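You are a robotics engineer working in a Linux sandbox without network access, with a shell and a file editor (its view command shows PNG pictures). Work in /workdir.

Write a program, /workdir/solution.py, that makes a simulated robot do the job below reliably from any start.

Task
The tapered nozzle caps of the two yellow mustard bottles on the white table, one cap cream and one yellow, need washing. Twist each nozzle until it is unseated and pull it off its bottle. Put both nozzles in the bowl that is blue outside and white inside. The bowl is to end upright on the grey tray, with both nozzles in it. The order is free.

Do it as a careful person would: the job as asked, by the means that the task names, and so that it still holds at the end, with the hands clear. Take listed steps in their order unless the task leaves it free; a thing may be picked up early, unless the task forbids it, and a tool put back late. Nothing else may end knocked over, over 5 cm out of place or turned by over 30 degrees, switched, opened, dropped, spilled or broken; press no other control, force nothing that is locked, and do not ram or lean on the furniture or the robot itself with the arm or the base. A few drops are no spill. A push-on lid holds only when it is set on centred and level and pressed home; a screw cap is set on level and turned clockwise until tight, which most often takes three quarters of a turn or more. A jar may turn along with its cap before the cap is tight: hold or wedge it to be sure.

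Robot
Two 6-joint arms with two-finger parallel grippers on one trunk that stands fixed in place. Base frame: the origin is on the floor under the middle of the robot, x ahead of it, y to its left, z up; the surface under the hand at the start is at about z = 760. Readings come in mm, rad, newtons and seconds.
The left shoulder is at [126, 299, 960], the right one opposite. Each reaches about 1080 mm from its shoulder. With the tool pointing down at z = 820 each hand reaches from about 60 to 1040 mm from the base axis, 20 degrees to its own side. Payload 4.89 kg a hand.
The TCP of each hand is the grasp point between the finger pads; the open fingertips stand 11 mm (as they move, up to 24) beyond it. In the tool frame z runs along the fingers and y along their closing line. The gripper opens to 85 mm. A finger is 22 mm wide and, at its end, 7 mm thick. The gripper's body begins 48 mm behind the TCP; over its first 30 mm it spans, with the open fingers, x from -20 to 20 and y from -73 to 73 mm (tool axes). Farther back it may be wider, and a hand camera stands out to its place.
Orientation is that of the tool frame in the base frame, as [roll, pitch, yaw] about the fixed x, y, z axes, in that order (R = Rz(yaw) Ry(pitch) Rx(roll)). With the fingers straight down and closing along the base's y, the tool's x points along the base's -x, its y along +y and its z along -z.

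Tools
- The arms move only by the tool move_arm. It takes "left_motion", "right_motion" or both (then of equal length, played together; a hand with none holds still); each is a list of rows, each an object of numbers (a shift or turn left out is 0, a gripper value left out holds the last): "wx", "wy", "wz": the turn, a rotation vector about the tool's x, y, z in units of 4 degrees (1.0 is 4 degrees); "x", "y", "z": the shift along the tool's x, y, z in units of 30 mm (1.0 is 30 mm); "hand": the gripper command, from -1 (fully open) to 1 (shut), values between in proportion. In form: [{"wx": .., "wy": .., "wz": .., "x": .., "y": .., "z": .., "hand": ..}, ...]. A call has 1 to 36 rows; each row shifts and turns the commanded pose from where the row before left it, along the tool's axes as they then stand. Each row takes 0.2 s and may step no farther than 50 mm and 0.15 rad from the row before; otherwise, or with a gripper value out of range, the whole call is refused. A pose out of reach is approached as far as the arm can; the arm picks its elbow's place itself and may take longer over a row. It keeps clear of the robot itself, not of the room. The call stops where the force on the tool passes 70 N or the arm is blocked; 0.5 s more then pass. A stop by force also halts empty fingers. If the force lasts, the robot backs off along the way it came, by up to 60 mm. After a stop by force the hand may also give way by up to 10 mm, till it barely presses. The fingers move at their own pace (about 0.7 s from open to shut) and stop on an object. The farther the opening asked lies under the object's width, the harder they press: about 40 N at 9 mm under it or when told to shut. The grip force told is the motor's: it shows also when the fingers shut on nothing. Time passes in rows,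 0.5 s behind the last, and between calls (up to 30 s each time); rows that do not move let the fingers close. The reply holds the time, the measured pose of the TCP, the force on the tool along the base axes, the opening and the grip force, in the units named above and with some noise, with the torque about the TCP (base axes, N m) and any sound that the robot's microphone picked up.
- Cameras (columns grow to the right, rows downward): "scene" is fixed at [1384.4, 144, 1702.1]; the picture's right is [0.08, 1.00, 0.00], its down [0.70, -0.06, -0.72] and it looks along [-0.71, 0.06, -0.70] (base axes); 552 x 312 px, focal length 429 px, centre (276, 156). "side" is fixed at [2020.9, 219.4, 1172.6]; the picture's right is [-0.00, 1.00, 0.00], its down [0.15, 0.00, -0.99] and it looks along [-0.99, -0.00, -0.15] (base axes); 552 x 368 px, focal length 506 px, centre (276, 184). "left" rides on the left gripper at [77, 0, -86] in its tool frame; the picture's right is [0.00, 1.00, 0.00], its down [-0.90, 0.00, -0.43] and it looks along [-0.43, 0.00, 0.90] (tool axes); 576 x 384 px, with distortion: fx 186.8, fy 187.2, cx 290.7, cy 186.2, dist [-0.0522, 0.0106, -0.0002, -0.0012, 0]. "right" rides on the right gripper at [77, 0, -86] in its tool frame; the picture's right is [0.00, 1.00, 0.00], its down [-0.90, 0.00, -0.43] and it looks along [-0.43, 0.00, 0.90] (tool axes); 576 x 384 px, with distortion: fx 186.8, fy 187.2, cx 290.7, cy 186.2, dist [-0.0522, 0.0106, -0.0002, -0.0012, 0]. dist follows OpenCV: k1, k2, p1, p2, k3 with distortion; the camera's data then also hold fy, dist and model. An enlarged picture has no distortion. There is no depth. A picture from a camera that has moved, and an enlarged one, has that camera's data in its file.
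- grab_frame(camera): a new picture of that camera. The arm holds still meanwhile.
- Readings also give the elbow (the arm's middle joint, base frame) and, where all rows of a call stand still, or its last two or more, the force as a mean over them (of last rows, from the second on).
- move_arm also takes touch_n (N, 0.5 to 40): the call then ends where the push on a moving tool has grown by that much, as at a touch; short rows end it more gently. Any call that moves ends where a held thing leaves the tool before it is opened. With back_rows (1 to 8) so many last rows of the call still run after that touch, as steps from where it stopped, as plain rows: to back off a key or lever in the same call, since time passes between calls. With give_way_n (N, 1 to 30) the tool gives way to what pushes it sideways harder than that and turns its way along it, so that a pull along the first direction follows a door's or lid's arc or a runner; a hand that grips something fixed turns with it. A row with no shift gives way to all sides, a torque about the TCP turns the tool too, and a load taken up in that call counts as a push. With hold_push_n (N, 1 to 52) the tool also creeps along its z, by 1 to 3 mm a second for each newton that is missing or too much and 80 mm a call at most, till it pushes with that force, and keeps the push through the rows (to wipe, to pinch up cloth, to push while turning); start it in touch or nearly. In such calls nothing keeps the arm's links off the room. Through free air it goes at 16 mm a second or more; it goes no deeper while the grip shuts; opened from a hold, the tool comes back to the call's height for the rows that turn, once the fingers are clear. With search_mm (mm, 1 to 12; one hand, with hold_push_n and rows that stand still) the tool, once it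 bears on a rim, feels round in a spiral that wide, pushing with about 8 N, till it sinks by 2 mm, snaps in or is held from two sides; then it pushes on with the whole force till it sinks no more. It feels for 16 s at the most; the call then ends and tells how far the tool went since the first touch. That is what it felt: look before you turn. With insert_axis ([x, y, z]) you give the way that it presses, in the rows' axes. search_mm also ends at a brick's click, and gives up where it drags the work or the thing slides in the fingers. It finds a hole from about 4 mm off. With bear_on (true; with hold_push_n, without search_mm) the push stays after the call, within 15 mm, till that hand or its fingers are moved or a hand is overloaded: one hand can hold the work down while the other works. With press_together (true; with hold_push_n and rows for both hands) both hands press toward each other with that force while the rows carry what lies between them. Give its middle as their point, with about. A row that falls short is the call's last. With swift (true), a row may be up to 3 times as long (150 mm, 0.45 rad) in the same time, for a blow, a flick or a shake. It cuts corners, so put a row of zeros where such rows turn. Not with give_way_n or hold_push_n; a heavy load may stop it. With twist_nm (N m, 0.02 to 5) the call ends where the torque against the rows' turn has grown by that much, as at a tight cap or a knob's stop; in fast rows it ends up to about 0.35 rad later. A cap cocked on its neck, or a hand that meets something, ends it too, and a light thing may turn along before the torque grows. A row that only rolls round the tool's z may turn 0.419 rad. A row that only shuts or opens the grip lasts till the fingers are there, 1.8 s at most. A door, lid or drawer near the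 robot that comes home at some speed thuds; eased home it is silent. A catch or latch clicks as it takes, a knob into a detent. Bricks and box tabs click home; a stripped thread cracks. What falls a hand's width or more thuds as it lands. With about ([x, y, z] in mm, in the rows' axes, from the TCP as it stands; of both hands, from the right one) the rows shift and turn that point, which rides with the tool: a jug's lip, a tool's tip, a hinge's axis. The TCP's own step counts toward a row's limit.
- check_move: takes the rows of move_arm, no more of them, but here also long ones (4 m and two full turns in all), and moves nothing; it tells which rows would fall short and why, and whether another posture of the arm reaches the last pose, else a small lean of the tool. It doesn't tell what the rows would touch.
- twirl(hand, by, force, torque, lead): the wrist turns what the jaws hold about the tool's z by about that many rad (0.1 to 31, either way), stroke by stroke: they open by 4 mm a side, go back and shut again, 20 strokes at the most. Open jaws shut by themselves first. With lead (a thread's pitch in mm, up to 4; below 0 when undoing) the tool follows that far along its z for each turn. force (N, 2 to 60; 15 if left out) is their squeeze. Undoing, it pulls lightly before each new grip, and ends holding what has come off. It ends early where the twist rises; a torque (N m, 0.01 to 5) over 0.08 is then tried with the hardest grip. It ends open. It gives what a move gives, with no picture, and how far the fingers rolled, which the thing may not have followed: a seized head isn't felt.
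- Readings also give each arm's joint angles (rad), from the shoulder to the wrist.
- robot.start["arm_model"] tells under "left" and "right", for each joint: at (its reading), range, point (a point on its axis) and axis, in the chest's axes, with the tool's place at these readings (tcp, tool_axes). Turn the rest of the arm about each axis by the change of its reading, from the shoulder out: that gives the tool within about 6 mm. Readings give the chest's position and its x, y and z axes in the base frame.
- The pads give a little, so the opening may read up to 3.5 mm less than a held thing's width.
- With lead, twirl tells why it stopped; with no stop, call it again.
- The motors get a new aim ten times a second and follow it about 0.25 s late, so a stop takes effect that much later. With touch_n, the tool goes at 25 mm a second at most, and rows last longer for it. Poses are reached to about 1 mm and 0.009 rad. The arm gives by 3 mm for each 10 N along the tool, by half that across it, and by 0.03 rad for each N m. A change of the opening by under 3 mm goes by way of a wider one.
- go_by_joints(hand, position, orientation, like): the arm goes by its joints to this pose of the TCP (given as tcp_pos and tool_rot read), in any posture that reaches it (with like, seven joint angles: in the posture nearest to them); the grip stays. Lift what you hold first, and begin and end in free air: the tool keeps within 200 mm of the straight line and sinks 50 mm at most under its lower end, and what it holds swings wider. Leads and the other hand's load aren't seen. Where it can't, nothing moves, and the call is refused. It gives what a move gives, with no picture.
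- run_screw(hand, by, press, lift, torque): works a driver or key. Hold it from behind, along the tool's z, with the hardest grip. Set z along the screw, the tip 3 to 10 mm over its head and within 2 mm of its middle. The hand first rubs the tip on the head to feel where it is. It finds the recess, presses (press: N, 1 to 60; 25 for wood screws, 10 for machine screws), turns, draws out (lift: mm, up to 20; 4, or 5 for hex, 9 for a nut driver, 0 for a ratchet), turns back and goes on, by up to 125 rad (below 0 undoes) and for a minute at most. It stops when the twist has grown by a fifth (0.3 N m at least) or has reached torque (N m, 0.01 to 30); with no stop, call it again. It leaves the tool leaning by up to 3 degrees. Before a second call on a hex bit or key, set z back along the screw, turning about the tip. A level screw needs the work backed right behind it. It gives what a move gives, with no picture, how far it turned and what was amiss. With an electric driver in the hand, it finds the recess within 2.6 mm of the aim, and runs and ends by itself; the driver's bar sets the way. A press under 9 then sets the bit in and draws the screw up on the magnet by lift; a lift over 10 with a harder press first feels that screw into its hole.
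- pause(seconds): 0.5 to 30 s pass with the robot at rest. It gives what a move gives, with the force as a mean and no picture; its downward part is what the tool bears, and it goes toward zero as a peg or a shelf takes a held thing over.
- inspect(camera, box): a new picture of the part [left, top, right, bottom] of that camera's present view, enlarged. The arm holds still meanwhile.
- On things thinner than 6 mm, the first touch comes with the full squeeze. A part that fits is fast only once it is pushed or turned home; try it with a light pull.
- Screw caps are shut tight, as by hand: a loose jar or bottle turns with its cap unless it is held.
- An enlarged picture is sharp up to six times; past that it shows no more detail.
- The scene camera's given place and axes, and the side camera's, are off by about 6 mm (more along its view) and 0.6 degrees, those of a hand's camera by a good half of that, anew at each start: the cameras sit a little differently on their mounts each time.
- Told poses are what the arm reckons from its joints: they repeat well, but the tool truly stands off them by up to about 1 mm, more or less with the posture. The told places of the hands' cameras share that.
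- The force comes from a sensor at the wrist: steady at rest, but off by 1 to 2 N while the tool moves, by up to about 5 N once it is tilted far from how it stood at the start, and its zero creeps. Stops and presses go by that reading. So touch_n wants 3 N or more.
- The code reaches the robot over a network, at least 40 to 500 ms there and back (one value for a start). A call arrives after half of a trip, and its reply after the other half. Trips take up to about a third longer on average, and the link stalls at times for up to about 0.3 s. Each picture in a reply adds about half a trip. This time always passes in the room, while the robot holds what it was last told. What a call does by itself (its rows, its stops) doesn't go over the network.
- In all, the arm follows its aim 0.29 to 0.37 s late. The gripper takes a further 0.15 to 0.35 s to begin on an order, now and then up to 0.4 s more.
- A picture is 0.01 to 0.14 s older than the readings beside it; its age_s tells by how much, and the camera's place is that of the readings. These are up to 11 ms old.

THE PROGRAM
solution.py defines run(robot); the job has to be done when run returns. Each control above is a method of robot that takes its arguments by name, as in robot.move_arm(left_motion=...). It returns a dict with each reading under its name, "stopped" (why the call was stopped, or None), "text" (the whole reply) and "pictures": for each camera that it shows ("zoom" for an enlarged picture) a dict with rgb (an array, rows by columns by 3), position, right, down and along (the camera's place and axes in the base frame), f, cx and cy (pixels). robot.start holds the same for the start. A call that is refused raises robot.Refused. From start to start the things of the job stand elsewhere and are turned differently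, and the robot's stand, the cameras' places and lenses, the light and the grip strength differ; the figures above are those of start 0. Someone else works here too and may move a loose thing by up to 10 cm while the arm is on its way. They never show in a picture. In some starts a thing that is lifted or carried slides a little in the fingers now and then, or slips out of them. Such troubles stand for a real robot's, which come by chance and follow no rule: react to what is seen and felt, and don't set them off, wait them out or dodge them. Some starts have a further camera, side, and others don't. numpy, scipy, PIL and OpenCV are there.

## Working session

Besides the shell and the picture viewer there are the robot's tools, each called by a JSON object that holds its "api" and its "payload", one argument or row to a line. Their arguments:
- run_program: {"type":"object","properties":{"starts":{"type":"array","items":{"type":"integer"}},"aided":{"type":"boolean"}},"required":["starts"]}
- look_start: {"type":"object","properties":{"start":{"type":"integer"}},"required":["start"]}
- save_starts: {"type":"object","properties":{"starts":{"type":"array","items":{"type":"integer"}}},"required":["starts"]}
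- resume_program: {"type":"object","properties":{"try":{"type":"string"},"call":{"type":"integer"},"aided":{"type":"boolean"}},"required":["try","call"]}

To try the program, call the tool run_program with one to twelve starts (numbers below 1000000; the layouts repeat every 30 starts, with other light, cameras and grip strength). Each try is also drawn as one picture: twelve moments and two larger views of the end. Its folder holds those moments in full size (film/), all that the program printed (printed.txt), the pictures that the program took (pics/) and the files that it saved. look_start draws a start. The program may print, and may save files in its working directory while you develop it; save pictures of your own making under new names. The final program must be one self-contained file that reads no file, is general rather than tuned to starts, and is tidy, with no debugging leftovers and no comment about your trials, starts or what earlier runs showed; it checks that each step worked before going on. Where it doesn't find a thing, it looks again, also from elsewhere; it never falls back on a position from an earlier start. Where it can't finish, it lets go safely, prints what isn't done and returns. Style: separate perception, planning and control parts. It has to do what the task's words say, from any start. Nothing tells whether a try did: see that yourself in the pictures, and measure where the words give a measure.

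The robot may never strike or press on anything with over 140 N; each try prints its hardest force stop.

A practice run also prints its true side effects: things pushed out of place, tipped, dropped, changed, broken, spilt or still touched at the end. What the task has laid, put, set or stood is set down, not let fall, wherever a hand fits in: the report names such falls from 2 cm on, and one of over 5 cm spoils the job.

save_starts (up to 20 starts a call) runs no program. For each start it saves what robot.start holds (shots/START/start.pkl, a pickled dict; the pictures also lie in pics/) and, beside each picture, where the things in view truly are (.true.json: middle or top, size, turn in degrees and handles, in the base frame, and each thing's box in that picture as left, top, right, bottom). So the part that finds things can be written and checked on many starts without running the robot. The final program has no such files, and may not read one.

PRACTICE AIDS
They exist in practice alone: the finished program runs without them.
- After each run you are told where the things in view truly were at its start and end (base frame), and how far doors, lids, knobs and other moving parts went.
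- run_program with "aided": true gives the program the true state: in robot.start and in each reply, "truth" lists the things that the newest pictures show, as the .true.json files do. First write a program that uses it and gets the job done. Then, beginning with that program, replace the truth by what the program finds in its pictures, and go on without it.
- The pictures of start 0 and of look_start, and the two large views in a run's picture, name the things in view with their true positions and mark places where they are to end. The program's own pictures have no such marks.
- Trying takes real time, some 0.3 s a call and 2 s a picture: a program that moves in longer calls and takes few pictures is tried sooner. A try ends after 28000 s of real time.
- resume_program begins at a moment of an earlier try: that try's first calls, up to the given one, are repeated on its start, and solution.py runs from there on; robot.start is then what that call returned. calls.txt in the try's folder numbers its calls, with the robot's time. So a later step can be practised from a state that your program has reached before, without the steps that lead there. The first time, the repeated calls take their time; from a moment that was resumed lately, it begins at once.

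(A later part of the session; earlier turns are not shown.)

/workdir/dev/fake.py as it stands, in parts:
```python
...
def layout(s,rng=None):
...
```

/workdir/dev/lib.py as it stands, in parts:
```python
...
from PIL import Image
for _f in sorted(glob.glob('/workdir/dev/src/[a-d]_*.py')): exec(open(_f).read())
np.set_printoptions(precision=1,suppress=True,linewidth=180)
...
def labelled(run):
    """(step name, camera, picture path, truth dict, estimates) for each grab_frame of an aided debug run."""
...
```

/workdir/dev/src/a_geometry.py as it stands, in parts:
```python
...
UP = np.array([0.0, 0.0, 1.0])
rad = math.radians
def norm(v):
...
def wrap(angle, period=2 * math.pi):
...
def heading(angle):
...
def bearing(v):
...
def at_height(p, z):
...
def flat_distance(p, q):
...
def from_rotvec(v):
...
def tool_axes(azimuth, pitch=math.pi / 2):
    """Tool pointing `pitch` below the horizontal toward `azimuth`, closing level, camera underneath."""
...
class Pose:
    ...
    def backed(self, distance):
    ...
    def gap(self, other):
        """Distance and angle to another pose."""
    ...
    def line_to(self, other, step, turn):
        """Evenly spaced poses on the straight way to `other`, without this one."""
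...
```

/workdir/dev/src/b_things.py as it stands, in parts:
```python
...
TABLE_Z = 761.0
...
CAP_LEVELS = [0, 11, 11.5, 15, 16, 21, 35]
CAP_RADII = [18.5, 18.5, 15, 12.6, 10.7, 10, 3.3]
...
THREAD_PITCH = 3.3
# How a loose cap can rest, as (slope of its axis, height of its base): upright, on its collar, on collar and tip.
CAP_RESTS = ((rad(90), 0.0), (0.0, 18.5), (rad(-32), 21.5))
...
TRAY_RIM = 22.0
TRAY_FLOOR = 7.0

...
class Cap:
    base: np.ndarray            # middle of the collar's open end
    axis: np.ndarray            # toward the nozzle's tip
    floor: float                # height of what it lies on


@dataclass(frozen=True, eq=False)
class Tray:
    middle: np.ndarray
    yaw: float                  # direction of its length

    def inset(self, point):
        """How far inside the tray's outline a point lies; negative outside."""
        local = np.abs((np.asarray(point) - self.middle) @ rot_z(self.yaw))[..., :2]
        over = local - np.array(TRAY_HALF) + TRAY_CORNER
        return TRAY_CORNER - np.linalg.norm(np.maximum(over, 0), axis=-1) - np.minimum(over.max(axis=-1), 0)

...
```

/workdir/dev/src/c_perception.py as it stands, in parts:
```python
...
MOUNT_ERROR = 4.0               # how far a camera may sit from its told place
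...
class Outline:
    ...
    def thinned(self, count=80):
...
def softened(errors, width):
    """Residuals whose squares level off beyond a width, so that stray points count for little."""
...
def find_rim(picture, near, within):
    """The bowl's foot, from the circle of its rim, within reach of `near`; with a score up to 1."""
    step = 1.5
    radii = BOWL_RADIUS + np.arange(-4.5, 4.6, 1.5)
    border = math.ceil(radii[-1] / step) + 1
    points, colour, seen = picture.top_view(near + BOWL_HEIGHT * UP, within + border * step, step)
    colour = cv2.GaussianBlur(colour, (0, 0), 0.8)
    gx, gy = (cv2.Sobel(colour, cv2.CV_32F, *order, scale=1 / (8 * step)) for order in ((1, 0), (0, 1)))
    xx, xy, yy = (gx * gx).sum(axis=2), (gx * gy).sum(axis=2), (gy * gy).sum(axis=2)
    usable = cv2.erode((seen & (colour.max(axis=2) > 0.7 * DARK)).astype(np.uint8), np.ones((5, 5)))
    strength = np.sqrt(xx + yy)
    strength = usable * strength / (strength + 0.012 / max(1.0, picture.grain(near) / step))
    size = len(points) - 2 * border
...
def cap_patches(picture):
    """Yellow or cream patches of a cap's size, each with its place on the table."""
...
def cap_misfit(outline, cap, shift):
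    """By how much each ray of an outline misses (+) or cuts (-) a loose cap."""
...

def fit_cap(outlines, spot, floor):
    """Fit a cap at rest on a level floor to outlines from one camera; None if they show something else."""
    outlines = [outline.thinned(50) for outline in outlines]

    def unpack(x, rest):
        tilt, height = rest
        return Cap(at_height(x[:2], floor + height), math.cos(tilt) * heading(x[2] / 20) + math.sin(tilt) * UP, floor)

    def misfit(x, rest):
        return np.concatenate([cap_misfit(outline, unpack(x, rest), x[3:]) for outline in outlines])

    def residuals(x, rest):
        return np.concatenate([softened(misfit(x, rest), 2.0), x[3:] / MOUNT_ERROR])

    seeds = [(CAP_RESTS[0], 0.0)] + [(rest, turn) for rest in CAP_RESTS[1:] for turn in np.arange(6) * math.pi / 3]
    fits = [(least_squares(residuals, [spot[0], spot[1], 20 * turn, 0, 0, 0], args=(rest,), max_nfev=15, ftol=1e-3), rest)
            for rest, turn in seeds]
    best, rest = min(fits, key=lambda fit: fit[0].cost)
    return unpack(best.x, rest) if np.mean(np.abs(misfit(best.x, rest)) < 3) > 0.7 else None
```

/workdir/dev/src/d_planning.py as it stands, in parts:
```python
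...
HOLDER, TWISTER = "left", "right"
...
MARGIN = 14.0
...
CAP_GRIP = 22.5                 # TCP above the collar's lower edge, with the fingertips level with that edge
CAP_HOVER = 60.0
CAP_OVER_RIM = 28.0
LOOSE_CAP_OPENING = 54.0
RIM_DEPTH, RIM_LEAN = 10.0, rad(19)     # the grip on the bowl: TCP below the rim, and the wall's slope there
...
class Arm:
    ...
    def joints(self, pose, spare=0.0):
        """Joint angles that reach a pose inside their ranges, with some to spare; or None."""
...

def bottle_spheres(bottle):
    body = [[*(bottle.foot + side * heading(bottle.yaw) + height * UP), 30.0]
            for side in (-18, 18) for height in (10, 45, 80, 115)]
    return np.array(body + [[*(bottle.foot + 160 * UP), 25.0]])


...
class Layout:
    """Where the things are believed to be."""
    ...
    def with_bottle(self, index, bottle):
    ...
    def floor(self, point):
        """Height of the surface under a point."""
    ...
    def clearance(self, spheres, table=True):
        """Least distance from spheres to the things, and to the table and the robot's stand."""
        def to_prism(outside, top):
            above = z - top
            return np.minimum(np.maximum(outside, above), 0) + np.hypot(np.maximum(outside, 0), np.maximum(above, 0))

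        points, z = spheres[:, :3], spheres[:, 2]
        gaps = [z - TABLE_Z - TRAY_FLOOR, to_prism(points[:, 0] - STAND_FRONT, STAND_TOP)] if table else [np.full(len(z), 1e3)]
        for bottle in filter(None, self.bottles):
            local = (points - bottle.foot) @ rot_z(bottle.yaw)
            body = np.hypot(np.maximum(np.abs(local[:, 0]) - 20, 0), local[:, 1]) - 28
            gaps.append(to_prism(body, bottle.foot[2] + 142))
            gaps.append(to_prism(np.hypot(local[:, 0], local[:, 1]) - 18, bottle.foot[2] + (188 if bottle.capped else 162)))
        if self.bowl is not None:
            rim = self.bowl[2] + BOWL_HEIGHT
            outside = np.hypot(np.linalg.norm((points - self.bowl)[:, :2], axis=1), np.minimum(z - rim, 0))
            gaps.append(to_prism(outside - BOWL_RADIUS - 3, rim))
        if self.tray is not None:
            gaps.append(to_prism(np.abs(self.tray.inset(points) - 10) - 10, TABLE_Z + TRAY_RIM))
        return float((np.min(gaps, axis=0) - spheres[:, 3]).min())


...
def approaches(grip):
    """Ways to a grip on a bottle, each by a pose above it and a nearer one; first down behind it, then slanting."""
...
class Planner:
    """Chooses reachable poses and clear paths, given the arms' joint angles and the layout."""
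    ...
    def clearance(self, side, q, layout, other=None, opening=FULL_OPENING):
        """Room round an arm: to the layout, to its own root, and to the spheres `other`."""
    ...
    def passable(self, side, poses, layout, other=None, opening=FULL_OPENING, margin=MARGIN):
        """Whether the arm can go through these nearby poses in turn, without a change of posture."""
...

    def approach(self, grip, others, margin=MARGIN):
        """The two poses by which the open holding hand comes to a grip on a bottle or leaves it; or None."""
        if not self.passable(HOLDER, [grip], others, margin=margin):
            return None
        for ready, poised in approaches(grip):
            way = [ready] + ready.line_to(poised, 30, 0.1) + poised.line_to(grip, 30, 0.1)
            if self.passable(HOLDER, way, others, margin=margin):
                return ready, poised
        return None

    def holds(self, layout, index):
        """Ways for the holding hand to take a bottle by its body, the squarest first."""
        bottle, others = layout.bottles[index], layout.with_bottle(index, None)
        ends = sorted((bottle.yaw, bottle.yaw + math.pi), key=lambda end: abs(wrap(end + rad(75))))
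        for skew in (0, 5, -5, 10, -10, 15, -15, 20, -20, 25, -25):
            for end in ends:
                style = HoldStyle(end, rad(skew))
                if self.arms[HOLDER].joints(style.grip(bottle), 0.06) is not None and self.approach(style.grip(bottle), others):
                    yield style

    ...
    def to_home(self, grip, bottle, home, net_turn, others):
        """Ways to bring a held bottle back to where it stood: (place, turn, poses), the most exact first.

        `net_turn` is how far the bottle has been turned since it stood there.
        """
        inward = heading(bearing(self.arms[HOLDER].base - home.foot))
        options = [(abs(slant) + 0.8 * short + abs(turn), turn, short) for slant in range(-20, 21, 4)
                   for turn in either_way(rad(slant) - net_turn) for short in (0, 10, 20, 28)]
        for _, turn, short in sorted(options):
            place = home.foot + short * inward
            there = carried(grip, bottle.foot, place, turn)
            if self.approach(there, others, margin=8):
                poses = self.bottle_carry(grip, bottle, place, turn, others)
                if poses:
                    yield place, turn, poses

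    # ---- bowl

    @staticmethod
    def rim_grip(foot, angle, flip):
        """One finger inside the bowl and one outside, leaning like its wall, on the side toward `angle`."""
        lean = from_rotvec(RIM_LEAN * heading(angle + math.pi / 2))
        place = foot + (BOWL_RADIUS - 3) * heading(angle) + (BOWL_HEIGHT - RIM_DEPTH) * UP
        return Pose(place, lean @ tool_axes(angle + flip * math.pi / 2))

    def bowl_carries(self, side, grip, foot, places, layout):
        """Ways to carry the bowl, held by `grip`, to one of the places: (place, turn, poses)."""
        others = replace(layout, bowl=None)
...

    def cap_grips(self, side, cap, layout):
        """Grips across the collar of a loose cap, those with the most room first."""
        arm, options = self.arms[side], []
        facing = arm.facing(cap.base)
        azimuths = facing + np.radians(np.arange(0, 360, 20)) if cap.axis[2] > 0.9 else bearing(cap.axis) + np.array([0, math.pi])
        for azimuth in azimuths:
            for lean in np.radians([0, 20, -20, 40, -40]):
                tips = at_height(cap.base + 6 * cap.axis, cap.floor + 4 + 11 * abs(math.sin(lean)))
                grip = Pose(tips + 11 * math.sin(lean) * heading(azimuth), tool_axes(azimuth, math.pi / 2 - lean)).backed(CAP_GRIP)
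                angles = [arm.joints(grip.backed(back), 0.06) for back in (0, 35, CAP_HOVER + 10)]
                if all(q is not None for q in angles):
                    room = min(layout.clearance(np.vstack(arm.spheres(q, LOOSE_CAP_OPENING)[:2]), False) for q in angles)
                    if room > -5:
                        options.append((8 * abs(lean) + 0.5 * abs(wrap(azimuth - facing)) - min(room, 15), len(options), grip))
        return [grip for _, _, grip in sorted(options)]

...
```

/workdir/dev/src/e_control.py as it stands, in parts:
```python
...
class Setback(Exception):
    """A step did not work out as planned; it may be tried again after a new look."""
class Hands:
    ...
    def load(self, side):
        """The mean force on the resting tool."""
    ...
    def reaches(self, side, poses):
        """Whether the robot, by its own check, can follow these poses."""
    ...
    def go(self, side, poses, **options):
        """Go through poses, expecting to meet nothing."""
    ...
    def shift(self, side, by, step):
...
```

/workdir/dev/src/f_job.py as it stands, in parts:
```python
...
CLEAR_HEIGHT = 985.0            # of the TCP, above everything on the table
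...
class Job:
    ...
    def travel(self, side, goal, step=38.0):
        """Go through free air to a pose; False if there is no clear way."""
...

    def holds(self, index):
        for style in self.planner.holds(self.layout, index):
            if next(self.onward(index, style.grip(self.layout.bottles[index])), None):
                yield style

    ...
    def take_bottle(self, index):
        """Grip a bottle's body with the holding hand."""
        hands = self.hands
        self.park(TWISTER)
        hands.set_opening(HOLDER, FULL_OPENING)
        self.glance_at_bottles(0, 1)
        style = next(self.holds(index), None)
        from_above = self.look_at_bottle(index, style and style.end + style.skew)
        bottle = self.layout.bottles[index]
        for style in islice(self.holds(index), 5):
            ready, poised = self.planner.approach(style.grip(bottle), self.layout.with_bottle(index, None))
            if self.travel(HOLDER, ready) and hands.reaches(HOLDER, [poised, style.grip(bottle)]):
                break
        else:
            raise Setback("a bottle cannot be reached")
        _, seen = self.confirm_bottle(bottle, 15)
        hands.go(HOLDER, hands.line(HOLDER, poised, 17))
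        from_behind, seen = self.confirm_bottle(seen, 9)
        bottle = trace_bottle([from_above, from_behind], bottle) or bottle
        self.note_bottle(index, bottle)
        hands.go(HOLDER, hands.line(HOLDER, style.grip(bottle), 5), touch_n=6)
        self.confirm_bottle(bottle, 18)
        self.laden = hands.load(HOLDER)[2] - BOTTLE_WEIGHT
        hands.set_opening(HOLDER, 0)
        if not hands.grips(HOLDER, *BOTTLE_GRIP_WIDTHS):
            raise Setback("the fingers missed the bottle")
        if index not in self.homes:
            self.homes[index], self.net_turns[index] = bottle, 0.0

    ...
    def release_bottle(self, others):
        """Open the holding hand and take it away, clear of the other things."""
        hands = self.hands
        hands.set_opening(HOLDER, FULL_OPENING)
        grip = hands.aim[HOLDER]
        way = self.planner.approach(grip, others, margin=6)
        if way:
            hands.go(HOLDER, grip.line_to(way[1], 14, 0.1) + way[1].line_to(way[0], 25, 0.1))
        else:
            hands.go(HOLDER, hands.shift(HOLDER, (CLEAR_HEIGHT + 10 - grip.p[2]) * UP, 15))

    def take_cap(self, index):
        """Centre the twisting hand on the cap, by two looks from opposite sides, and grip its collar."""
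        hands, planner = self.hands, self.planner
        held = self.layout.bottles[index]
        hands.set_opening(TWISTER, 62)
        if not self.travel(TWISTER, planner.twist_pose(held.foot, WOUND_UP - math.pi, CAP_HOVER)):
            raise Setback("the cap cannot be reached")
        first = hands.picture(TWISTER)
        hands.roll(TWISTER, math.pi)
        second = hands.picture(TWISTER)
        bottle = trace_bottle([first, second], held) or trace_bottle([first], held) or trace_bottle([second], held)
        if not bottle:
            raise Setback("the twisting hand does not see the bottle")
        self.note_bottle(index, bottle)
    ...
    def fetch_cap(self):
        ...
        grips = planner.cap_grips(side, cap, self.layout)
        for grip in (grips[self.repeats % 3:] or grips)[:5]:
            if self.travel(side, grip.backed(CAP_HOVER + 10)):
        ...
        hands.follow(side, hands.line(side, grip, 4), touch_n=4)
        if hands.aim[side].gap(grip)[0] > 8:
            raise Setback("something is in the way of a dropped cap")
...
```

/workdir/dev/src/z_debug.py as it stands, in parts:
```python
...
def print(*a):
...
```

View /tmp/t.png

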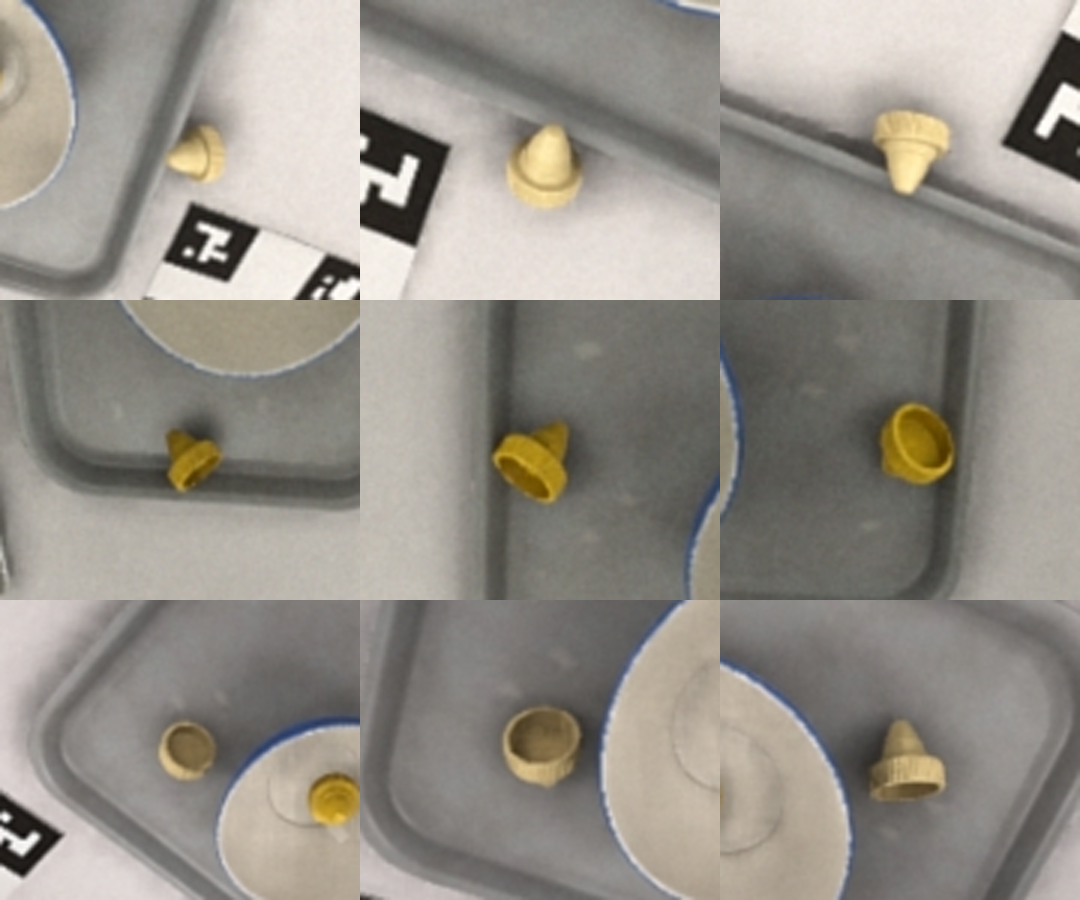

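```bash
cd /workdir; grep -B14 -A8 ">>> Setback in uncap: the bottle slid" runs/012_start15/log.txt | grep -v "est bottle" | cut -c1-200; echo; grep -B14 -A8 ">>> Setback in uncap: the bottle slid" runs/012_start23/log.txt | grep -v "est bottle" | cut -c1-200; python3 dev/dist.py runs/012_* | grep -v "1 1.0" | grep -v "tilt 4"| cut -c1-160
```

```text
#177 287.1 take_bottle<uncap pause {'seconds': 0.5} [-0.29, -0.17, -0.15] [-1.79, -0.79, 2.19]
#178 289.5 take_bottle<uncap move_arm L 1 1.0 [451.3, 360.6, 856.6] F [-1.8, -0.9, 2.1] T [0.27, -0.12, 0.3] w 54.4 49.8 
      truth ('honey ', [453, 349, 841], -86, 3) ('nozzle', [449, 348, 930], -86, 3)
#180 292.2 carry_bottle<uncap move_arm L 3  [451.8, 360.8, 868.3] F [-2.3, -1.5, -2.4] T [0.38, -0.15, 0.29] w 54.4 50.9 
      truth ('honey ', [453, 349, 843], -86, 3) ('nozzle', [449, 349, 932], -86, 3)
#181 295.2 carry_bottle<uncap move_arm L 6  [533.6, 276.6, 868.5] F [-2.1, -0.4, -2.9] T [0.23, -0.13, 0.24] w 54.4 50.9 
      truth ('honey ', [535, 265, 843], -86, 3) ('nozzle', [531, 265, 932], -86, 3)
#182 296.6 carry_bottle<uncap move_arm L 2  [560.2, 248.4, 868.4] F [-2.0, -0.3, -2.0] T [0.33, -0.09, 0.26] w 54.4 51.2 
      truth ('honey ', [562, 237, 843], -86, 3) ('nozzle', [558, 236, 932], -86, 3)
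#183 298.1 carry_bottle<uncap move_arm L 12  [560.0, 248.9, 866.4] F [-2.2, -1.3, -1.2] T [0.39, -0.12, 0.31] w 54.4 51.0 STOP stopped in row 3 (left hand): TOUCH
      truth ('honey ', [562, 237, 841], -86, 3) ('nozzle', [558, 237, 930], -86, 3)
>>> Setback in uncap: the bottle slid in the fingers
#184 299.5 let_go move_arm L 36  [560.2, 248.7, 866.4] F [-1.6, -0.8, -2.3] T [0.32, -0.08, 0.2] w 54.4 49.8 STOP stopped in row 3 (left hand): TOUCH
#185 301.2 let_go move_arm L 1 -1.0 [560.2, 248.7, 866.4] F [-2.2, -0.5, 2.1] T [0.25, -0.13, 0.27] w 85.2 0.0 
      truth ('honey ', [566, 238, 840], -86, 0) ('nozzle', [566, 238, 929], -86, 0)
#186 304.0 release_bottle<let_go move_arm L 9  [555.9, 308.6, 1002.2] F [-1.5, -1.5, 2.0] T [0.31, -0.09, 0.17] w 85.2 0.1 
#188 306.4 travel<look_at_bottle move_arm L 6  [558.1, 275.7, 1065.0] F [-0.9, -0.5, 0.8] T [0.1, -0.13, 0.04] w 85.2 0.0 
#189  look_at_bottle<review_bottle grab_frame {'camera': 'left'}
#191 309.7 travel<look_at_tray move_arm R 6  [539.2, -370.9, 1114.1] F [-0.4, -0.4, -0.4] T [0.06, -0.08, 0.01] w 47.3 0.2 

#168  confirm_bottle<take_bottle grab_frame {'camera': 'left'}
#169 325.0 take_bottle<uncap move_arm L 6  [502.2, 592.8, 892.2] F [0.5, 0.4, -1.3] T [-0.14, -0.02, -0.08] w 85.0 0.0 
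#170  confirm_bottle<take_bottle grab_frame {'camera': 'left'}
#171 329.8 take_bottle<uncap move_arm L 14  [542.3, 549.8, 857.3] F [-0.4, 0.8, -1.6] T [-0.21, -0.11, -0.03] w 85.0 0.0 
#172  confirm_bottle<take_bottle grab_frame {'camera': 'left'}
#173 332.2 take_bottle<uncap pause {'seconds': 0.5} [0.96, -0.08, -0.28] [-0.48, 0.69, -1.33]
#174 334.6 take_bottle<uncap move_arm L 1 1.0 [542.7, 550.7, 857.7] F [-0.1, 1.3, -1.2] T [-0.2, -0.06, -0.02] w 54.4 43.2 
      truth ('honey ', [552, 542, 841], -48, 1) ('nozzle', [550, 540, 929], -48, 1)
#176 336.8 carry_bottle<uncap move_arm L 3  [542.8, 550.9, 870.4] F [1.2, 1.8, 0.1] T [-0.29, -0.06, -0.13] w 54.7 37.8 
      truth ('honey ', [552, 542, 840], -47, 1) ('nozzle', [550, 541, 929], -47, 1)
#177 338.3 carry_bottle<uncap pause {'seconds': 0.5} [0.71, -0.61, 0.61] [1.49, 2.43, -1.44]
      truth ('honey ', [552, 541, 841], -47, 1) ('nozzle', [550, 540, 929], -47, 1)
>>> Setback in uncap: the bottle slid in the fingers
#178 339.8 let_go move_arm L 36  [542.7, 550.1, 870.5] F [0.8, 0.5, -4.9] T [-0.16, 0.02, -0.07] w 54.7 43.4 STOP stopped in row 2 (left hand): TOUCH
      truth ('honey ', [552, 541, 840], -47, 1)
#179 341.6 let_go move_arm L 1 -1.0 [542.8, 550.2, 870.6] F [-0.5, -0.1, -1.6] T [-0.14, -0.11, 0.07] w 85.3 0.0 
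      truth ('honey ', [553, 543, 840], -47, 0) ('nozzle', [553, 543, 929], -47, 0)
#180 344.5 release_bottle<let_go move_arm L 9  [501.9, 593.9, 1005.7] F [-0.6, -0.2, -1.2] T [-0.11, -0.11, 0.08] w 85.3 0.1 
#182 347.3 travel<look_at_bottle move_arm L 6  [524.7, 569.9, 1068.1] F [1.1, 0.8, -2.0] T [-0.19, 0.09, -0.05] w 85.3 0.1 
#183 348.6 travel<look_at_bottle move_arm L 1  [523.1, 569.5, 1064.8] F [0.4, -0.2, -0.2] T [0.01, 0.07, 0.0] w 85.3 0.1 
#184  look_at_bottle<review_bottle grab_frame {'camera': 'left'}
runs/012_start15
  cereal moved 72 [450, 80, 794]->[514, 48, 794] tilt 0 at #14 19.6 take_bowl<move_bowl move_arm R 3  [380.3, 135.6, 861.6] F [-0.9, 0.4, 0.0] T [-0.
  cereal tilt 14 [522, -38, 846] at #35 49.5 carry_bowl<move_bowl move_arm R 2  [463.7, 11.1, 862.2] F [-0.2, -0.3, -1.2] T [0
  honey  moved 4 [562, 237, 841]->[566, 238, 840] tilt 0 at #185 301.2 let_go move_arm L 1 -1.0 [560.2, 248.7, 866.4] F [-2.2, -0.5, 2.1] T [0.25, -0.
  cereal moved 4 [553, -377, 798]->[557, -378, 798] tilt 0 at #236 397.4 put_cap_in_bowl<uncap move_arm R 1 -0.09176470588235297 [564.7, -379.8, 795.1] 
runs/012_start16
runs/012_start17
runs/012_start18
  honey  moved 5 [489, 522, 841]->[494, 522, 840] tilt 0 at #264 365.6 release_bottle<uncap move_arm L 1 -1.0 [485.9, 532.0, 857.1] F [-1.2, 1.2, -0.1
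runs/012_start19
runs/012_start20
runs/012_start21

runs/012_start23
runs/012_start24

runs/012_start25
  cereal moved 10 [596, -347, 799]->[604, -353, 798] tilt 0 at #33 40.9 move_bowl move_arm R 1 0.05882352941176472 [539.2, -301.2, 825.1] F [0.0, -0.7, -
runs/012_start27

runs/012_start28
  cereal moved 67 [486, 227, 794]->[553, 222, 794] tilt 0 at #14 15.6 take_bowl<move_bowl move_arm R 3  [531.1, 149.7, 860.5] F [-0.5, 0.2, 1.0] T [-0.
```

```bash
cd /workdir; for d in runs/012_*; do echo $d; grep -A6 ">>> Setback in uncap: the right hand was stopped: FAULT" $d/log.txt | grep -o "('nozzle'[^)]*)" | tail -1;  grep -B2 ">>> Setback in uncap: the right hand was stopped: FAULT" $d/log.txt | grep -o "('nozzle'[^)]*)" | tail -1; grep -m1 "est cap" $d/log.txt; grep "fetch_cap move_arm R 1 1.0" $d/log.txt | cut -c1-160; done 2>&1 | paste -sd' ' | sed 's/runs/\nruns/g; s/  */ /g' | cut -c1-330
```

```text
runs/012_start15 ('nozzle', [679, -363, 777], 18, 123) ('nozzle', [679, -363, 777], 19, 123) est cap (array([ 680.2, -363.3, 780.5]), array([-7.3, 4.4, -5.3])) #121 204.8 fetch_cap move_arm R 1 1.0 [683.7, -367.1, 796.7] F [-0.9, 0.1, 0.0] T [-0.03, -0.11, 0.03] w 36.7 49.9 
runs/012_start16 ('nozzle', [621, 96, 780], -24, 0) est cap (array([621.2, 97.1, 778. ]), array([ 0., 0., 10.])) #106 185.6 fetch_cap move_arm R 1 1.0 [621.0, 97.0, 787.9] F [0.8, -0.5, 0.6] T [0.06, 0.13, 0.01] w 36.8 53.0 
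runs/012_start17 ('nozzle', [671, -117, 781], -172, 0) est cap (array([ 671. , -117.4, 785. ]), array([-0., -0., 10.])) #107 159.7 fetch_cap move_arm R 1 1.0 [671.2, -114.1, 797.5] F [0.0, -0.8, -0.5] T [0.08, 0.02, -0.02] w 36.6 49.4 
runs/012_start18 ('nozzle', [637, -164, 777], 61, 123) est cap (array([ 636.5, -163.9, 780.5]), array([-8. , 2.8, -5.3])) #109 154.1 fetch_cap move_arm R 1 1.0 [651.8, -168.8, 796.2] F [-1.1, -2.3, 0.6] T [0.24, -0.24, -0.24] w 36.4 48.4 
runs/012_start19 ('nozzle', [712, 39, 780], -145, 0) est cap (array([712.2, 38.8, 778. ]), array([-0., -0., 10.])) #111 165.1 fetch_cap move_arm R 1 1.0 [711.6, 31.0, 790.0] F [-1.0, 0.3, 0.5] T [-0.08, -0.07, -0.11] w 36.8 41.4 
runs/012_start20 ('nozzle', [709, -197, 777], 179, 123) est cap (array([ 709.3, -197.8, 780.5]), array([-1.2, -8.4, -5.3])) #108 203.8 fetch_cap move_arm R 1 1.0 [711.9, -188.9, 795.0] F [-0.2, 0.3, 0.8] T [-0.06, -0.04, 0.02] w 36.4 43.1 
runs/012_start21 ('nozzle', [687, -133, 780], -164, 0) est cap (array([ 685.9, -131.7, 778. ]), array([-0., -0., 10.])) #108 161.3 fetch_cap move_arm R 1 1.0 [683.7, -132.3, 786.9] F [0.4, -0.5, 0.6] T [0.07, 0.04, 0.02] w 36.7 53.3 
runs/012_start23 ('nozzle', [726, 51, 780], 107, 0) est cap (array([725.9, 51.8, 778. ]), array([ 0., -0., 10.])) #113 225.7 fetch_cap move_arm R 1 1.0 [725.8, 52.4, 787.9] F [0.4, -0.4, 0.6] T [0.07, 0.07, 0.02] w 36.7 43.1 
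runs/012_start24 ('nozzle', [744, -259, 777], -45, 123) ('nozzle', [741, -257, 777], -46, 123) est cap (array([ 744.7, -259.1, 780.5]), array([-5.3, -6.6, -5.3])) 
runs/012_start25 ('nozzle', [779, -84, 780], -147, 0) est cap (array([780.3, -85. , 778. ]), array([ 0., 0., 10.])) #110 168.3 fetch_cap move_arm R 1 1.0 [780.7, -86.0, 787.1] F [0.1, 0.2, 1.1] T [-0.02, 0.01, 0.02] w 36.9 39.4 
runs/012_start27 ('nozzle', [632, -85, 777], 8, 123) est cap (array([631.3, -84.5, 780.5]), array([-3.9, 7.5, -5.3])) 
runs/012_start28 ('nozzle', [680, -180, 781], -180, 0) est cap (array([ 680.6, -180. , 785. ]), array([ 0., 0., 10.])) #125 178.4 fetch_cap move_arm R 1 1.0 [681.5, -179.8, 794.0] F [0.0, -0.1, 0.1] T [0.02, 0.0, 0.0] w 36.7 42.2 
```

```bash
cd /workdir; awk '/^#29 /,/^#52 /' runs/012_start15/log.txt | grep -v "est " | cut -c1-200; echo;  awk '/^#17 /,/^#34 /' runs/012_start25/log.txt | grep -v "est " | cut -c1-200
```

```text
#29 41.2 take_bowl<move_bowl move_arm R 9  [456.0, 96.3, 818.8] F [-1.3, 0.6, 0.3] T [-0.08, -0.15, 0.04] w 55.3 0.1 
#30 43.3 take_bowl<move_bowl move_arm R 1 1.0 [456.5, 96.1, 819.6] F [1.2, -0.9, 2.2] T [-0.15, -0.19, 0.05] w 10.4 50.4 
      truth ('cereal', [512, 48, 795], 91, 1)
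#32 45.1 carry_bowl<move_bowl move_arm R 3  [456.0, 95.7, 840.2] F [-0.9, 0.5, -3.1] T [0.08, 0.09, 0.0] w 10.4 50.6 
      truth ('cereal', [512, 48, 815], 91, 0)
#33 46.7 carry_bowl<move_bowl move_arm R 3  [455.9, 96.1, 862.6] F [-1.1, 0.7, -3.9] T [0.03, 0.03, 0.0] w 10.4 50.2 
      truth ('cereal', [512, 49, 837], 91, 0)
#34 48.0 carry_bowl<move_bowl move_arm R 2  [459.6, 53.7, 862.6] F [-1.1, 0.5, -3.1] T [0.08, 0.06, 0.02] w 10.4 50.9 
      truth ('cereal', [515, 6, 837], 91, 0)
#35 49.5 carry_bowl<move_bowl move_arm R 2  [463.7, 11.1, 862.2] F [-0.2, -0.3, -1.2] T [0.03, -0.04, 0.04] w 9.5 46.6 
      truth ('cereal', [522, -38, 846], 89, 14)
#36 51.0 carry_bowl<move_bowl move_arm R 2  [467.6, -30.9, 862.6] F [-1.1, 0.7, -3.4] T [0.06, 0.06, 0.02] w 9.2 51.3 
      truth ('cereal', [526, -80, 829], 90, 1)
#37 52.3 carry_bowl<move_bowl move_arm R 2  [471.4, -72.9, 862.7] F [-1.1, 0.7, -3.2] T [0.07, 0.05, 0.02] w 9.2 50.9 
      truth ('cereal', [529, -122, 829], 90, 1)
#38 53.7 carry_bowl<move_bowl move_arm R 2  [475.1, -114.9, 862.3] F [-0.8, 0.5, -3.5] T [0.07, 0.09, 0.01] w 9.2 50.8 
      truth ('cereal', [533, -164, 829], 90, 1)
#39 55.0 carry_bowl<move_bowl move_arm R 2  [478.5, -158.0, 862.5] F [-1.1, 0.7, -3.3] T [0.05, 0.06, 0.01] w 9.2 51.2 
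      truth ('cereal', [537, -207, 830], 90, 1)
#40 56.3 carry_bowl<move_bowl move_arm R 2  [482.3, -199.5, 862.7] F [-1.0, 0.8, -3.2] T [0.04, 0.06, 0.01] w 9.2 50.4 
      truth ('cereal', [541, -249, 830], 90, 1)
#41 57.7 carry_bowl<move_bowl move_arm R 2  [486.0, -242.0, 862.3] F [-1.2, 0.7, -3.2] T [0.06, 0.06, 0.03] w 9.2 51.0 
      truth ('cereal', [544, -291, 829], 90, 1)
#42 59.0 carry_bowl<move_bowl move_arm R 2  [490.0, -284.5, 862.5] F [-1.1, 0.6, -3.2] T [0.07, 0.06, 0.02] w 9.2 50.7 
      truth ('cereal', [548, -334, 829], 90, 1)
#43 60.4 carry_bowl<move_bowl move_arm R 2  [493.5, -326.8, 862.0] F [-1.0, 0.4, -3.2] T [0.1, 0.08, 0.02] w 9.2 51.1 
      truth ('cereal', [552, -376, 829], 90, 1)
#44 61.7 move_bowl move_arm R 2  [493.8, -326.8, 855.2] F [-1.3, 0.4, -3.2] T [0.1, 0.03, 0.04] w 9.2 51.2 
      truth ('cereal', [552, -376, 822], 90, 1)
#45 65.6 move_bowl move_arm R 22  [494.0, -327.0, 831.7] F [-0.8, 1.0, -2.7] T [0.04, 0.09, 0.0] w 9.2 50.8 STOP stopped in row 16 (right hand): TOUCH
      truth ('cereal', [552, -376, 799], 90, 2)
#46 67.1 move_bowl move_arm R 1 0.05882352941176472 [494.0, -326.9, 831.8] F [-1.0, 0.5, -0.2] T [-0.08, -0.13, 0.03] w 40.8 0.0 
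      truth ('cereal', [553, -377, 798], 90, 0)
#47 69.3 move_bowl move_arm R 6  [472.6, -309.3, 912.4] F [-0.6, 0.2, 0.2] T [-0.03, -0.06, 0.02] w 40.8 0.0 
#49 72.1 travel<look_at_tray move_arm R 8  [542.5, -372.9, 1114.0] F [-0.5, 0.3, -0.4] T [-0.04, -0.08, -0.01] w 40.8 0.1 
#50  look_at_tray<review_bowl grab_frame {'camera': 'right'}
      find_tray (array([ 547., -372.]), 0)
      caps [] True
#52 75.3 travel<park move_arm R 6  [491.4, -550.2, 1130.2] F [0.3, 0.1, 0.1] T [-0.01, 0.06, -0.01] w 40.8 0.0 

#17 20.1 take_bowl<move_bowl move_arm R 1 1.0 [491.8, 103.4, 818.2] F [0.5, 0.3, -1.1] T [0.06, 0.13, 0.05] w 10.8 40.8 
      truth ('cereal', [546, 56, 794], 172, 1)
#19 21.6 carry_bowl<move_bowl move_arm R 3  [491.0, 103.5, 840.5] F [0.0, -0.5, -4.5] T [0.19, 0.18, 0.01] w 10.1 40.5 
      truth ('cereal', [548, 57, 814], 171, 2)
#20 23.0 carry_bowl<move_bowl move_arm R 3  [491.7, 103.9, 862.6] F [0.5, -1.0, -4.4] T [0.21, 0.2, 0.01] w 10.1 40.9 
      truth ('cereal', [548, 57, 836], 171, 2)
#21 24.1 carry_bowl<move_bowl move_arm R 2  [496.2, 60.9, 862.5] F [0.1, -0.8, -4.2] T [0.24, 0.2, 0.01] w 10.1 40.6 
      truth ('cereal', [553, 14, 836], 171, 2)
#22 25.2 carry_bowl<move_bowl move_arm R 2  [501.2, 19.0, 862.5] F [-0.2, -0.3, -4.2] T [0.17, 0.16, 0.02] w 10.1 41.1 
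      truth ('cereal', [558, -28, 837], 171, 2)
#23 26.4 carry_bowl<move_bowl move_arm R 2  [506.0, -23.8, 861.9] F [-0.6, -0.1, -4.1] T [0.14, 0.13, 0.02] w 10.1 40.5 
      truth ('cereal', [563, -70, 836], 171, 2)
#24 27.5 carry_bowl<move_bowl move_arm R 2  [511.0, -67.1, 861.8] F [0.1, -1.1, -4.4] T [0.27, 0.2, 0.03] w 10.1 41.0 
      truth ('cereal', [568, -114, 836], 171, 2)
#25 28.7 carry_bowl<move_bowl move_arm R 2  [516.3, -109.2, 861.6] F [-0.2, -0.4, -3.8] T [0.2, 0.18, 0.0] w 10.1 41.0 
      truth ('cereal', [573, -156, 836], 171, 2)
#26 29.8 carry_bowl<move_bowl move_arm R 2  [521.1, -151.8, 861.9] F [-0.6, -0.5, -4.4] T [0.19, 0.11, 0.04] w 10.1 41.2 
      truth ('cereal', [578, -198, 836], 171, 2)
#27 31.0 carry_bowl<move_bowl move_arm R 2  [526.4, -194.0, 862.1] F [0.3, 0.1, -4.3] T [0.11, 0.22, -0.02] w 10.1 41.5 
      truth ('cereal', [583, -240, 836], 171, 2)
#28 32.1 carry_bowl<move_bowl move_arm R 2  [531.4, -236.7, 861.6] F [0.7, 0.1, -5.0] T [0.09, 0.25, -0.02] w 10.1 40.4 
      truth ('cereal', [589, -283, 835], 171, 2)
#29 33.3 carry_bowl<move_bowl move_arm R 2  [536.3, -278.9, 862.2] F [0.1, -0.2, -3.8] T [0.17, 0.21, 0.01] w 10.1 40.9 
      truth ('cereal', [594, -325, 836], 171, 2)
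#30 34.2 carry_bowl<move_bowl move_arm R 1  [538.9, -300.7, 861.7] F [-0.1, 0.1, -4.0] T [0.12, 0.19, -0.01] w 10.1 41.2 
      truth ('cereal', [596, -347, 835], 171, 2)
#31 35.4 move_bowl move_arm R 2  [539.1, -300.7, 855.0] F [-0.2, -0.3, -3.8] T [0.18, 0.17, 0.02] w 10.1 40.7 
      truth ('cereal', [596, -347, 829], 171, 2)
#32 39.6 move_bowl move_arm R 22  [538.9, -301.1, 825.3] F [-0.1, -0.8, -3.3] T [0.23, 0.11, 0.06] w 10.1 40.1 STOP stopped in row 18 (right hand): TOUCH
      truth ('cereal', [596, -347, 799], 171, 2)
#33 40.9 move_bowl move_arm R 1 0.05882352941176472 [539.2, -301.2, 825.1] F [0.0, -0.7, -0.3] T [0.09, 0.02, 0.0] w 40.5 0.1 
      truth ('cereal', [604, -353, 798], 170, 0)
#34 42.9 move_bowl move_arm R 6  [518.3, -283.7, 905.7] F [0.6, -0.4, -1.5] T [0.02, 0.05, -0.02] w 40.5 0.1 
```

```bash
cd /workdir; python3 - <<'E'
def sub(p, old, new):
    s=open(p).read(); assert old in s, (p, old); open(p,'w').write(s.replace(old,new))
def between(p, a, b, new):
    s=open(p).read(); i=s.index(a); j=s.index(b,i) if b else len(s); open(p,'w').write(s[:i]+new+s[j:])
B,C,D,E,F=['dev/src/'+n for n in ('b_things.py','c_perception.py','d_planning.py','e_control.py','f_job.py')]
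between(B,"# How a loose cap can rest","\nBOWL_RADIUS","")
sub(B,"TRAY_FLOOR = 7.0","TRAY_FLOOR = 4.0")
sub(B,'''    floor: float                # height of what it lies on
''','''    floor: float                # height of what it lies on

    @classmethod
    def resting(cls, place, azimuth, slope, floor):
        """A cap whose axis points so, with its lowest point on the floor."""
        height = np.max(np.multiply(CAP_RADII, abs(math.cos(slope))) - np.multiply(CAP_LEVELS, math.sin(slope)))
        return cls(at_height(place, floor + height), math.cos(slope) * heading(azimuth) + math.sin(slope) * UP, floor)

    def surface(self):
        level = heading(bearing(self.axis) + math.pi / 2)
        ring = np.array([from_rotvec(angle * self.axis) @ level for angle in np.arange(48) * math.pi / 24])
        return np.vstack([self.base + height * self.axis + radius * ring for height, radius in zip(CAP_LEVELS, CAP_RADII)])
''')
between(C,"def fit_cap(",None,'''def fit_cap(outlines, spot, floor):
    """Fit a cap that touches a level floor to outlines from one camera; None if they show something else."""
    outlines = [outline.thinned(50) for outline in outlines]

    def unpack(x):
        return Cap.resting(x[:2], x[2] / 20, x[3] / 20, floor)

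    def misfit(x):
        return np.concatenate([cap_misfit(outline, unpack(x), x[4:]) for outline in outlines])

    def residuals(x):
        return np.concatenate([softened(misfit(x), 2.0), x[4:] / MOUNT_ERROR])

    seeds = [(0, 88)] + [(azimuth, slope) for slope in (-30, 30) for azimuth in range(0, 360, 60)]
    fits = [least_squares(residuals, [*spot[:2], *20 * np.radians(seed), 0, 0, 0], max_nfev=18, ftol=1e-3) for seed in seeds]
    best = min(fits, key=lambda fit: fit.cost).x
    return unpack(best) if np.mean(np.abs(misfit(best)) < 3) > 0.7 else None
''')
between(D,"    def cap_grips(","    @staticmethod\n    def handover_place",'''    def room_at_floor(self, side, grip, layout):
        """Room round the partly open fingers and the arm on their way down to a grip; None if out of reach."""
        arm, gaps = self.arms[side], []
        for pose in (grip.backed(back) for back in (0, 14, 35, CAP_HOVER + 10)):
            q = arm.joints(pose, 0.06)
            if q is None:
                return None
            spheres = np.vstack(arm.spheres(q, LOOSE_CAP_OPENING)[:2])
            gaps.append(layout.clearance(np.vstack([fingertip_spheres(pose), spheres[spheres[:, 3] > 15]]), False))
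        return min(gaps)

    def cap_grips(self, side, cap, layout):
        """Distinct grips on a loose cap; first those with room, whose fingers meet it squarely and well up their pads."""
        surface, facing, options = cap.surface(), self.arms[side].facing(cap.base), []
        for azimuth in bearing(cap.axis) + np.radians(np.arange(0, 360, 15)):
            closing = heading(azimuth + math.pi / 2)
            across = surface @ closing
            one, other = surface[across > across.max() - 0.7].mean(axis=0), surface[across < across.min() + 0.7].mean(axis=0)
            middle, skew = (one + other) / 2, norm(np.cross(one - other, closing))
            for lean in np.radians([0, 18, -18, 36, -36]):
                deepest = (middle[2] - cap.floor - 3 - 11 * abs(math.sin(lean))) / math.cos(lean)
                for depth in {min(deepest, 12), min(deepest, 5)}:
                    grip = Pose(middle, tool_axes(azimuth, math.pi / 2 - lean)).backed(CAP_GRIP - depth)
                    room = self.room_at_floor(side, grip, layout)
                    if room is not None and room > -6:
                        cost = 0.4 * skew + 0.5 * np.ptp(across) + 6 * abs(lean) + 0.3 * abs(wrap(azimuth - facing))
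                        options.append((cost - 0.4 * depth - 1.5 * min(room, 8), len(options), grip))
        grips = []
        for _, _, grip in sorted(options):
            if all(grip.gap(other)[1] > 0.45 for other in grips):
                grips.append(grip)
        return grips

''')
sub(D,'''def bottle_spheres(bottle):''','''def fingertip_spheres(pose):
    """Small spheres that fit the ends of the fingers closely, as they are opened for a loose cap."""
    spheres = np.array([[x, side * (LOOSE_CAP_OPENING / 2 + radius), z, radius] for x in (-7, 7) for side in (-1, 1)
                        for z, radius in ((17, 4), (9, 4), (0, 4.5), (-10, 6), (-22, 9))])
    return np.column_stack([pose.p + spheres[:, :3] @ pose.axes.T, spheres[:, 3]])


def bottle_spheres(bottle):''')
sub(D,"LOOSE_CAP_OPENING = 54.0","LOOSE_CAP_OPENING = 52.0")
sub(D,"gaps = [z - TABLE_Z - TRAY_FLOOR, ","gaps = [z - TABLE_Z - 7, ")
between(D,"    def approach(self","    def holds(",'''    def clear_approaches(self, grip, others, margin=MARGIN):
        """Pairs of poses by which the open holding hand can come to a grip on a bottle or leave it."""
        if self.passable(HOLDER, [grip], others, margin=margin):
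            for ready, poised in approaches(grip):
                way = [ready] + ready.line_to(poised, 30, 0.1) + poised.line_to(grip, 30, 0.1)
                if self.passable(HOLDER, way, others, margin=margin):
                    yield ready, poised

''')
sub(D,'''                if self.arms[HOLDER].joints(style.grip(bottle), 0.06) is not None and self.approach(style.grip(bottle), others):
''','''                grip = style.grip(bottle)
                if self.arms[HOLDER].joints(grip, 0.06) is not None and any(self.clear_approaches(grip, others)):
''')
sub(D,"if self.approach(there, others, margin=8):","if any(self.clear_approaches(there, others, margin=8)):")
between(F,"        for style in islice(self.holds(index), 5):","        else:\n            raise Setback(\"a bottle cannot be reached\")",'''        others = self.layout.with_bottle(index, None)
        ways = ((style, *way) for style in self.holds(index) for way in islice(self.planner.clear_approaches(style.grip(bottle), others), 4))
        for style, ready, poised in islice(ways, 14):
            if self.travel(HOLDER, ready) and hands.reaches(HOLDER, [poised, style.grip(bottle)]):
                break
''')
between(F,"        way = self.planner.approach(grip, others, margin=6)","    def take_cap(",'''        ways = (grip.line_to(poised, 14, 0.1) + poised.line_to(ready, 25, 0.1)
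                for ready, poised in self.planner.clear_approaches(grip, others, margin=6))
        straight_up = hands.shift(HOLDER, (CLEAR_HEIGHT + 10 - grip.p[2]) * UP, 15)
        hands.go(HOLDER, next((way for way in ways if hands.reaches(HOLDER, way)), straight_up))

''')
sub(F,"(grips[self.repeats % 3:] or grips)[:5]","(grips[self.repeats % 4:] or grips)[:6]")
sub(F,"if hands.aim[side].gap(grip)[0] > 8:","if hands.aim[side].gap(grip)[0] > 10:")
E
grep -n "approach(" dev/src/*.py dev/fake*.py; export OMP_NUM_THREADS=1 OPENBLAS_NUM_THREADS=1
cat > /tmp/a.py <<'E'
exec(open('/workdir/dev/lib.py').read())
start=pickle.load(open('/workdir/shots/0/start.pkl','rb'))
for run in sorted(glob.glob('runs/012_*')):
    L=labelled(run); M=[x for x in L if x[0].startswith('measure_cap')]
    txt=open(run+'/log.txt').read()
    ests=re.findall(r"est cap \(array\(\[(.*?)\]\)",txt)
    sel=[(0,ests[0])]+([(2,ests[1])] if run.endswith('18') else [])
    for k,e in sel:
        spot=np.array([float(v) for v in e.split(',')]); outs=[]
        for x in M[k:k+2]:
            p=load(x[2]); near=[n for n in cap_patches(p) if flat_distance(n[1],spot)<30]
            if near: outs.append(near[0][0].outline)
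        tr=M[k][3]; tray=Tray(at_height(tr['object'][0],TABLE_Z),rad(tr['object'][1])); lay=Layout((),at_height(tr['cereal'][0],TABLE_Z+4),tray)
        t0=time.time(); cap=fit_cap(outs,spot,lay.floor(spot)); t1=time.time()
        true=min(tr['caps'][-4:],key=lambda c:flat_distance(c[0],spot))
        P=Planner(start,None,None); G=P.cap_grips('right',cap,lay)
        print(run[-2:],len(outs),cap.base+17.3*cap.axis,'tilt',round(math.degrees(math.acos(cap.axis[2]))),'az',round(math.degrees(bearing(cap.axis))),'true',true,'t %.1f %.1f'%(t1-t0,time.time()-t1),len(G))
        for g in G[:3]: print('      ',g.p,'az-rel',round(math.degrees(wrap(bearing(g.axes[:,1])-math.pi/2-bearing(cap.axis)))),'lean',round(math.degrees(math.acos(-g.axes[2,2]))),'room %.1f'%P.room_at_floor('right',g,lay))
E
python3 /tmp/a.py
```

```text
dev/fake.py:36:            grip=sty.grip(b); ready,poised=P.approach(grip,O); w=next(P.to_bench(grip,b,O),None)
15 2 [ 685.8 -372.3  789.5] tilt 32 az -94 true (array([ 679., -363.,  777.]), 19, '123') t 0.9 0.3 15
       [ 685.1 -366.1  796. ] az-rel 105 lean 0 room 8.3
       [ 685.1 -366.1  796. ] az-rel -75 lean 0 room 8.3
       [ 692.4 -366.4  797.8] az-rel 90 lean 36 room 10.0
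16 2 [621.1  97.1 778.3] tilt 0 az -134 true (array([621.,  96., 780.]), -24, '0') t 0.6 0.1 28
       [621.1  97.1 786.5] az-rel 165 lean 0 room 124.8
       [621.1  97.1 786.5] az-rel -165 lean 0 room 120.5
       [621.1  97.1 786.5] az-rel 135 lean 0 room 119.3
17 2 [ 671.8 -116.6  784. ] tilt 5 az 41 true (array([ 671., -117.,  781.]), -172, '0') t 0.9 0.1 14
       [ 670.9 -117.4  790.5] az-rel 30 lean 0 room 7.8
       [ 670.9 -117.4  790.5] az-rel -150 lean 0 room 7.8
       [ 669.7 -110.8  792.8] az-rel 60 lean 18 room 7.6
18 2 [ 641.7 -173.3  790.3] tilt 45 az -99 true (array([ 637., -164.,  777.]), 61, '123') t 0.9 0.2 13
       [ 643.1 -165.1  792.5] az-rel 135 lean 0 room 12.8
       [ 643.1 -165.1  792.5] az-rel -45 lean 0 room 12.8
       [ 644.5 -161.9  792.8] az-rel 165 lean 18 room 8.9
18 2 [559.2 -70.1 786.1] tilt 55 az -76 true (array([559., -69., 785.]), 158, '57') t 0.9 0.3 26
       [557.  -60.7 789.8] az-rel 165 lean 0 room 7.5
       [557.  -60.7 789.8] az-rel -15 lean 0 room 7.5
       [557.2 -50.5 793.4] az-rel 165 lean 36 room 9.2
19 1 [710.7  38.6 778.3] tilt 0 az -98 true (array([712.,  39., 780.]), -145, '0') t 0.3 0.1 25
       [710.7  38.6 786.5] az-rel 120 lean 0 room 33.6
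       [710.7  38.6 786.5] az-rel 150 lean 0 room 40.2
       [710.7  38.6 786.5] az-rel 90 lean 0 room 33.3
20 2 [ 706.9 -197.1  779.2] tilt 132 az -119 true (array([ 709., -197.,  777.]), 179, '123') t 0.9 0.2 27
       [ 711.2 -189.3  797.6] az-rel -165 lean 0 room 9.3
       [ 711.2 -189.3  797.6] az-rel 30 lean 0 room 13.0
       [ 711.  -183.2  795.6] az-rel -150 lean 36 room 11.0
21 2 [ 684.6 -132.7  780.6] tilt 8 az -141 true (array([ 687., -133.,  780.]), -164, '0') t 0.4 0.2 31
       [ 685.8 -131.8  786.5] az-rel -180 lean 0 room 36.2
       [ 685.8 -131.8  786.5] az-rel 0 lean 0 room 36.2
       [ 685.8 -131.8  786.5] az-rel 105 lean 0 room 19.5
23 2 [726.2  51.8 778.8] tilt 2 az 3 true (array([726.,  51., 780.]), 107, '0') t 0.6 0.1 21
       [725.9  51.8 786.5] az-rel 75 lean 0 room 15.1
       [725.9  51.8 786.5] az-rel 105 lean 0 room 9.8
       [725.9  51.8 786.5] az-rel -75 lean 0 room 9.8
24 2 [ 744.4 -259.2  778.2] tilt 126 az -130 true (array([ 744., -259.,  777.]), -45, '123') t 0.8 0.2 18
       [ 740.7 -253.4  790.5] az-rel 135 lean 0 room 5.5
       [ 750.5 -251.8  802.7] az-rel -180 lean 0 room -1.3
       [ 750.5 -251.8  802.7] az-rel 0 lean 0 room -1.3
25 2 [780.8 -85.1 779.1] tilt 3 az -16 true (array([779., -84., 780.]), -147, '0') t 0.9 0.2 24
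       [780.3 -85.  786.5] az-rel 0 lean 0 room 82.8
       [780.3 -85.  786.5] az-rel -180 lean 0 room 82.8
       [780.3 -85.  786.5] az-rel 45 lean 0 room 93.9
27 2 [631.3 -84.7 779.9] tilt 135 az 119 true (array([632., -85., 777.]), 8, '123') t 0.7 0.2 9
       [633.9 -89.3 790.5] az-rel -90 lean 0 room 6.7
       [641.3 -93.6 796.8] az-rel -135 lean 36 room 6.4
       [633.9 -89.3 790.5] az-rel 90 lean 0 room 6.7
28 2 [ 681.2 -181.   783.9] tilt 5 az -54 true (array([ 680., -180.,  781.]), -180, '0') t 0.8 0.1 12
       [ 680.6 -180.1  790.5] az-rel 135 lean 0 room 7.4
       [ 680.6 -180.1  790.5] az-rel -45 lean 0 room 7.4
       [ 680.6 -180.1  790.5] az-rel -15 lean 0 room -2.0
```

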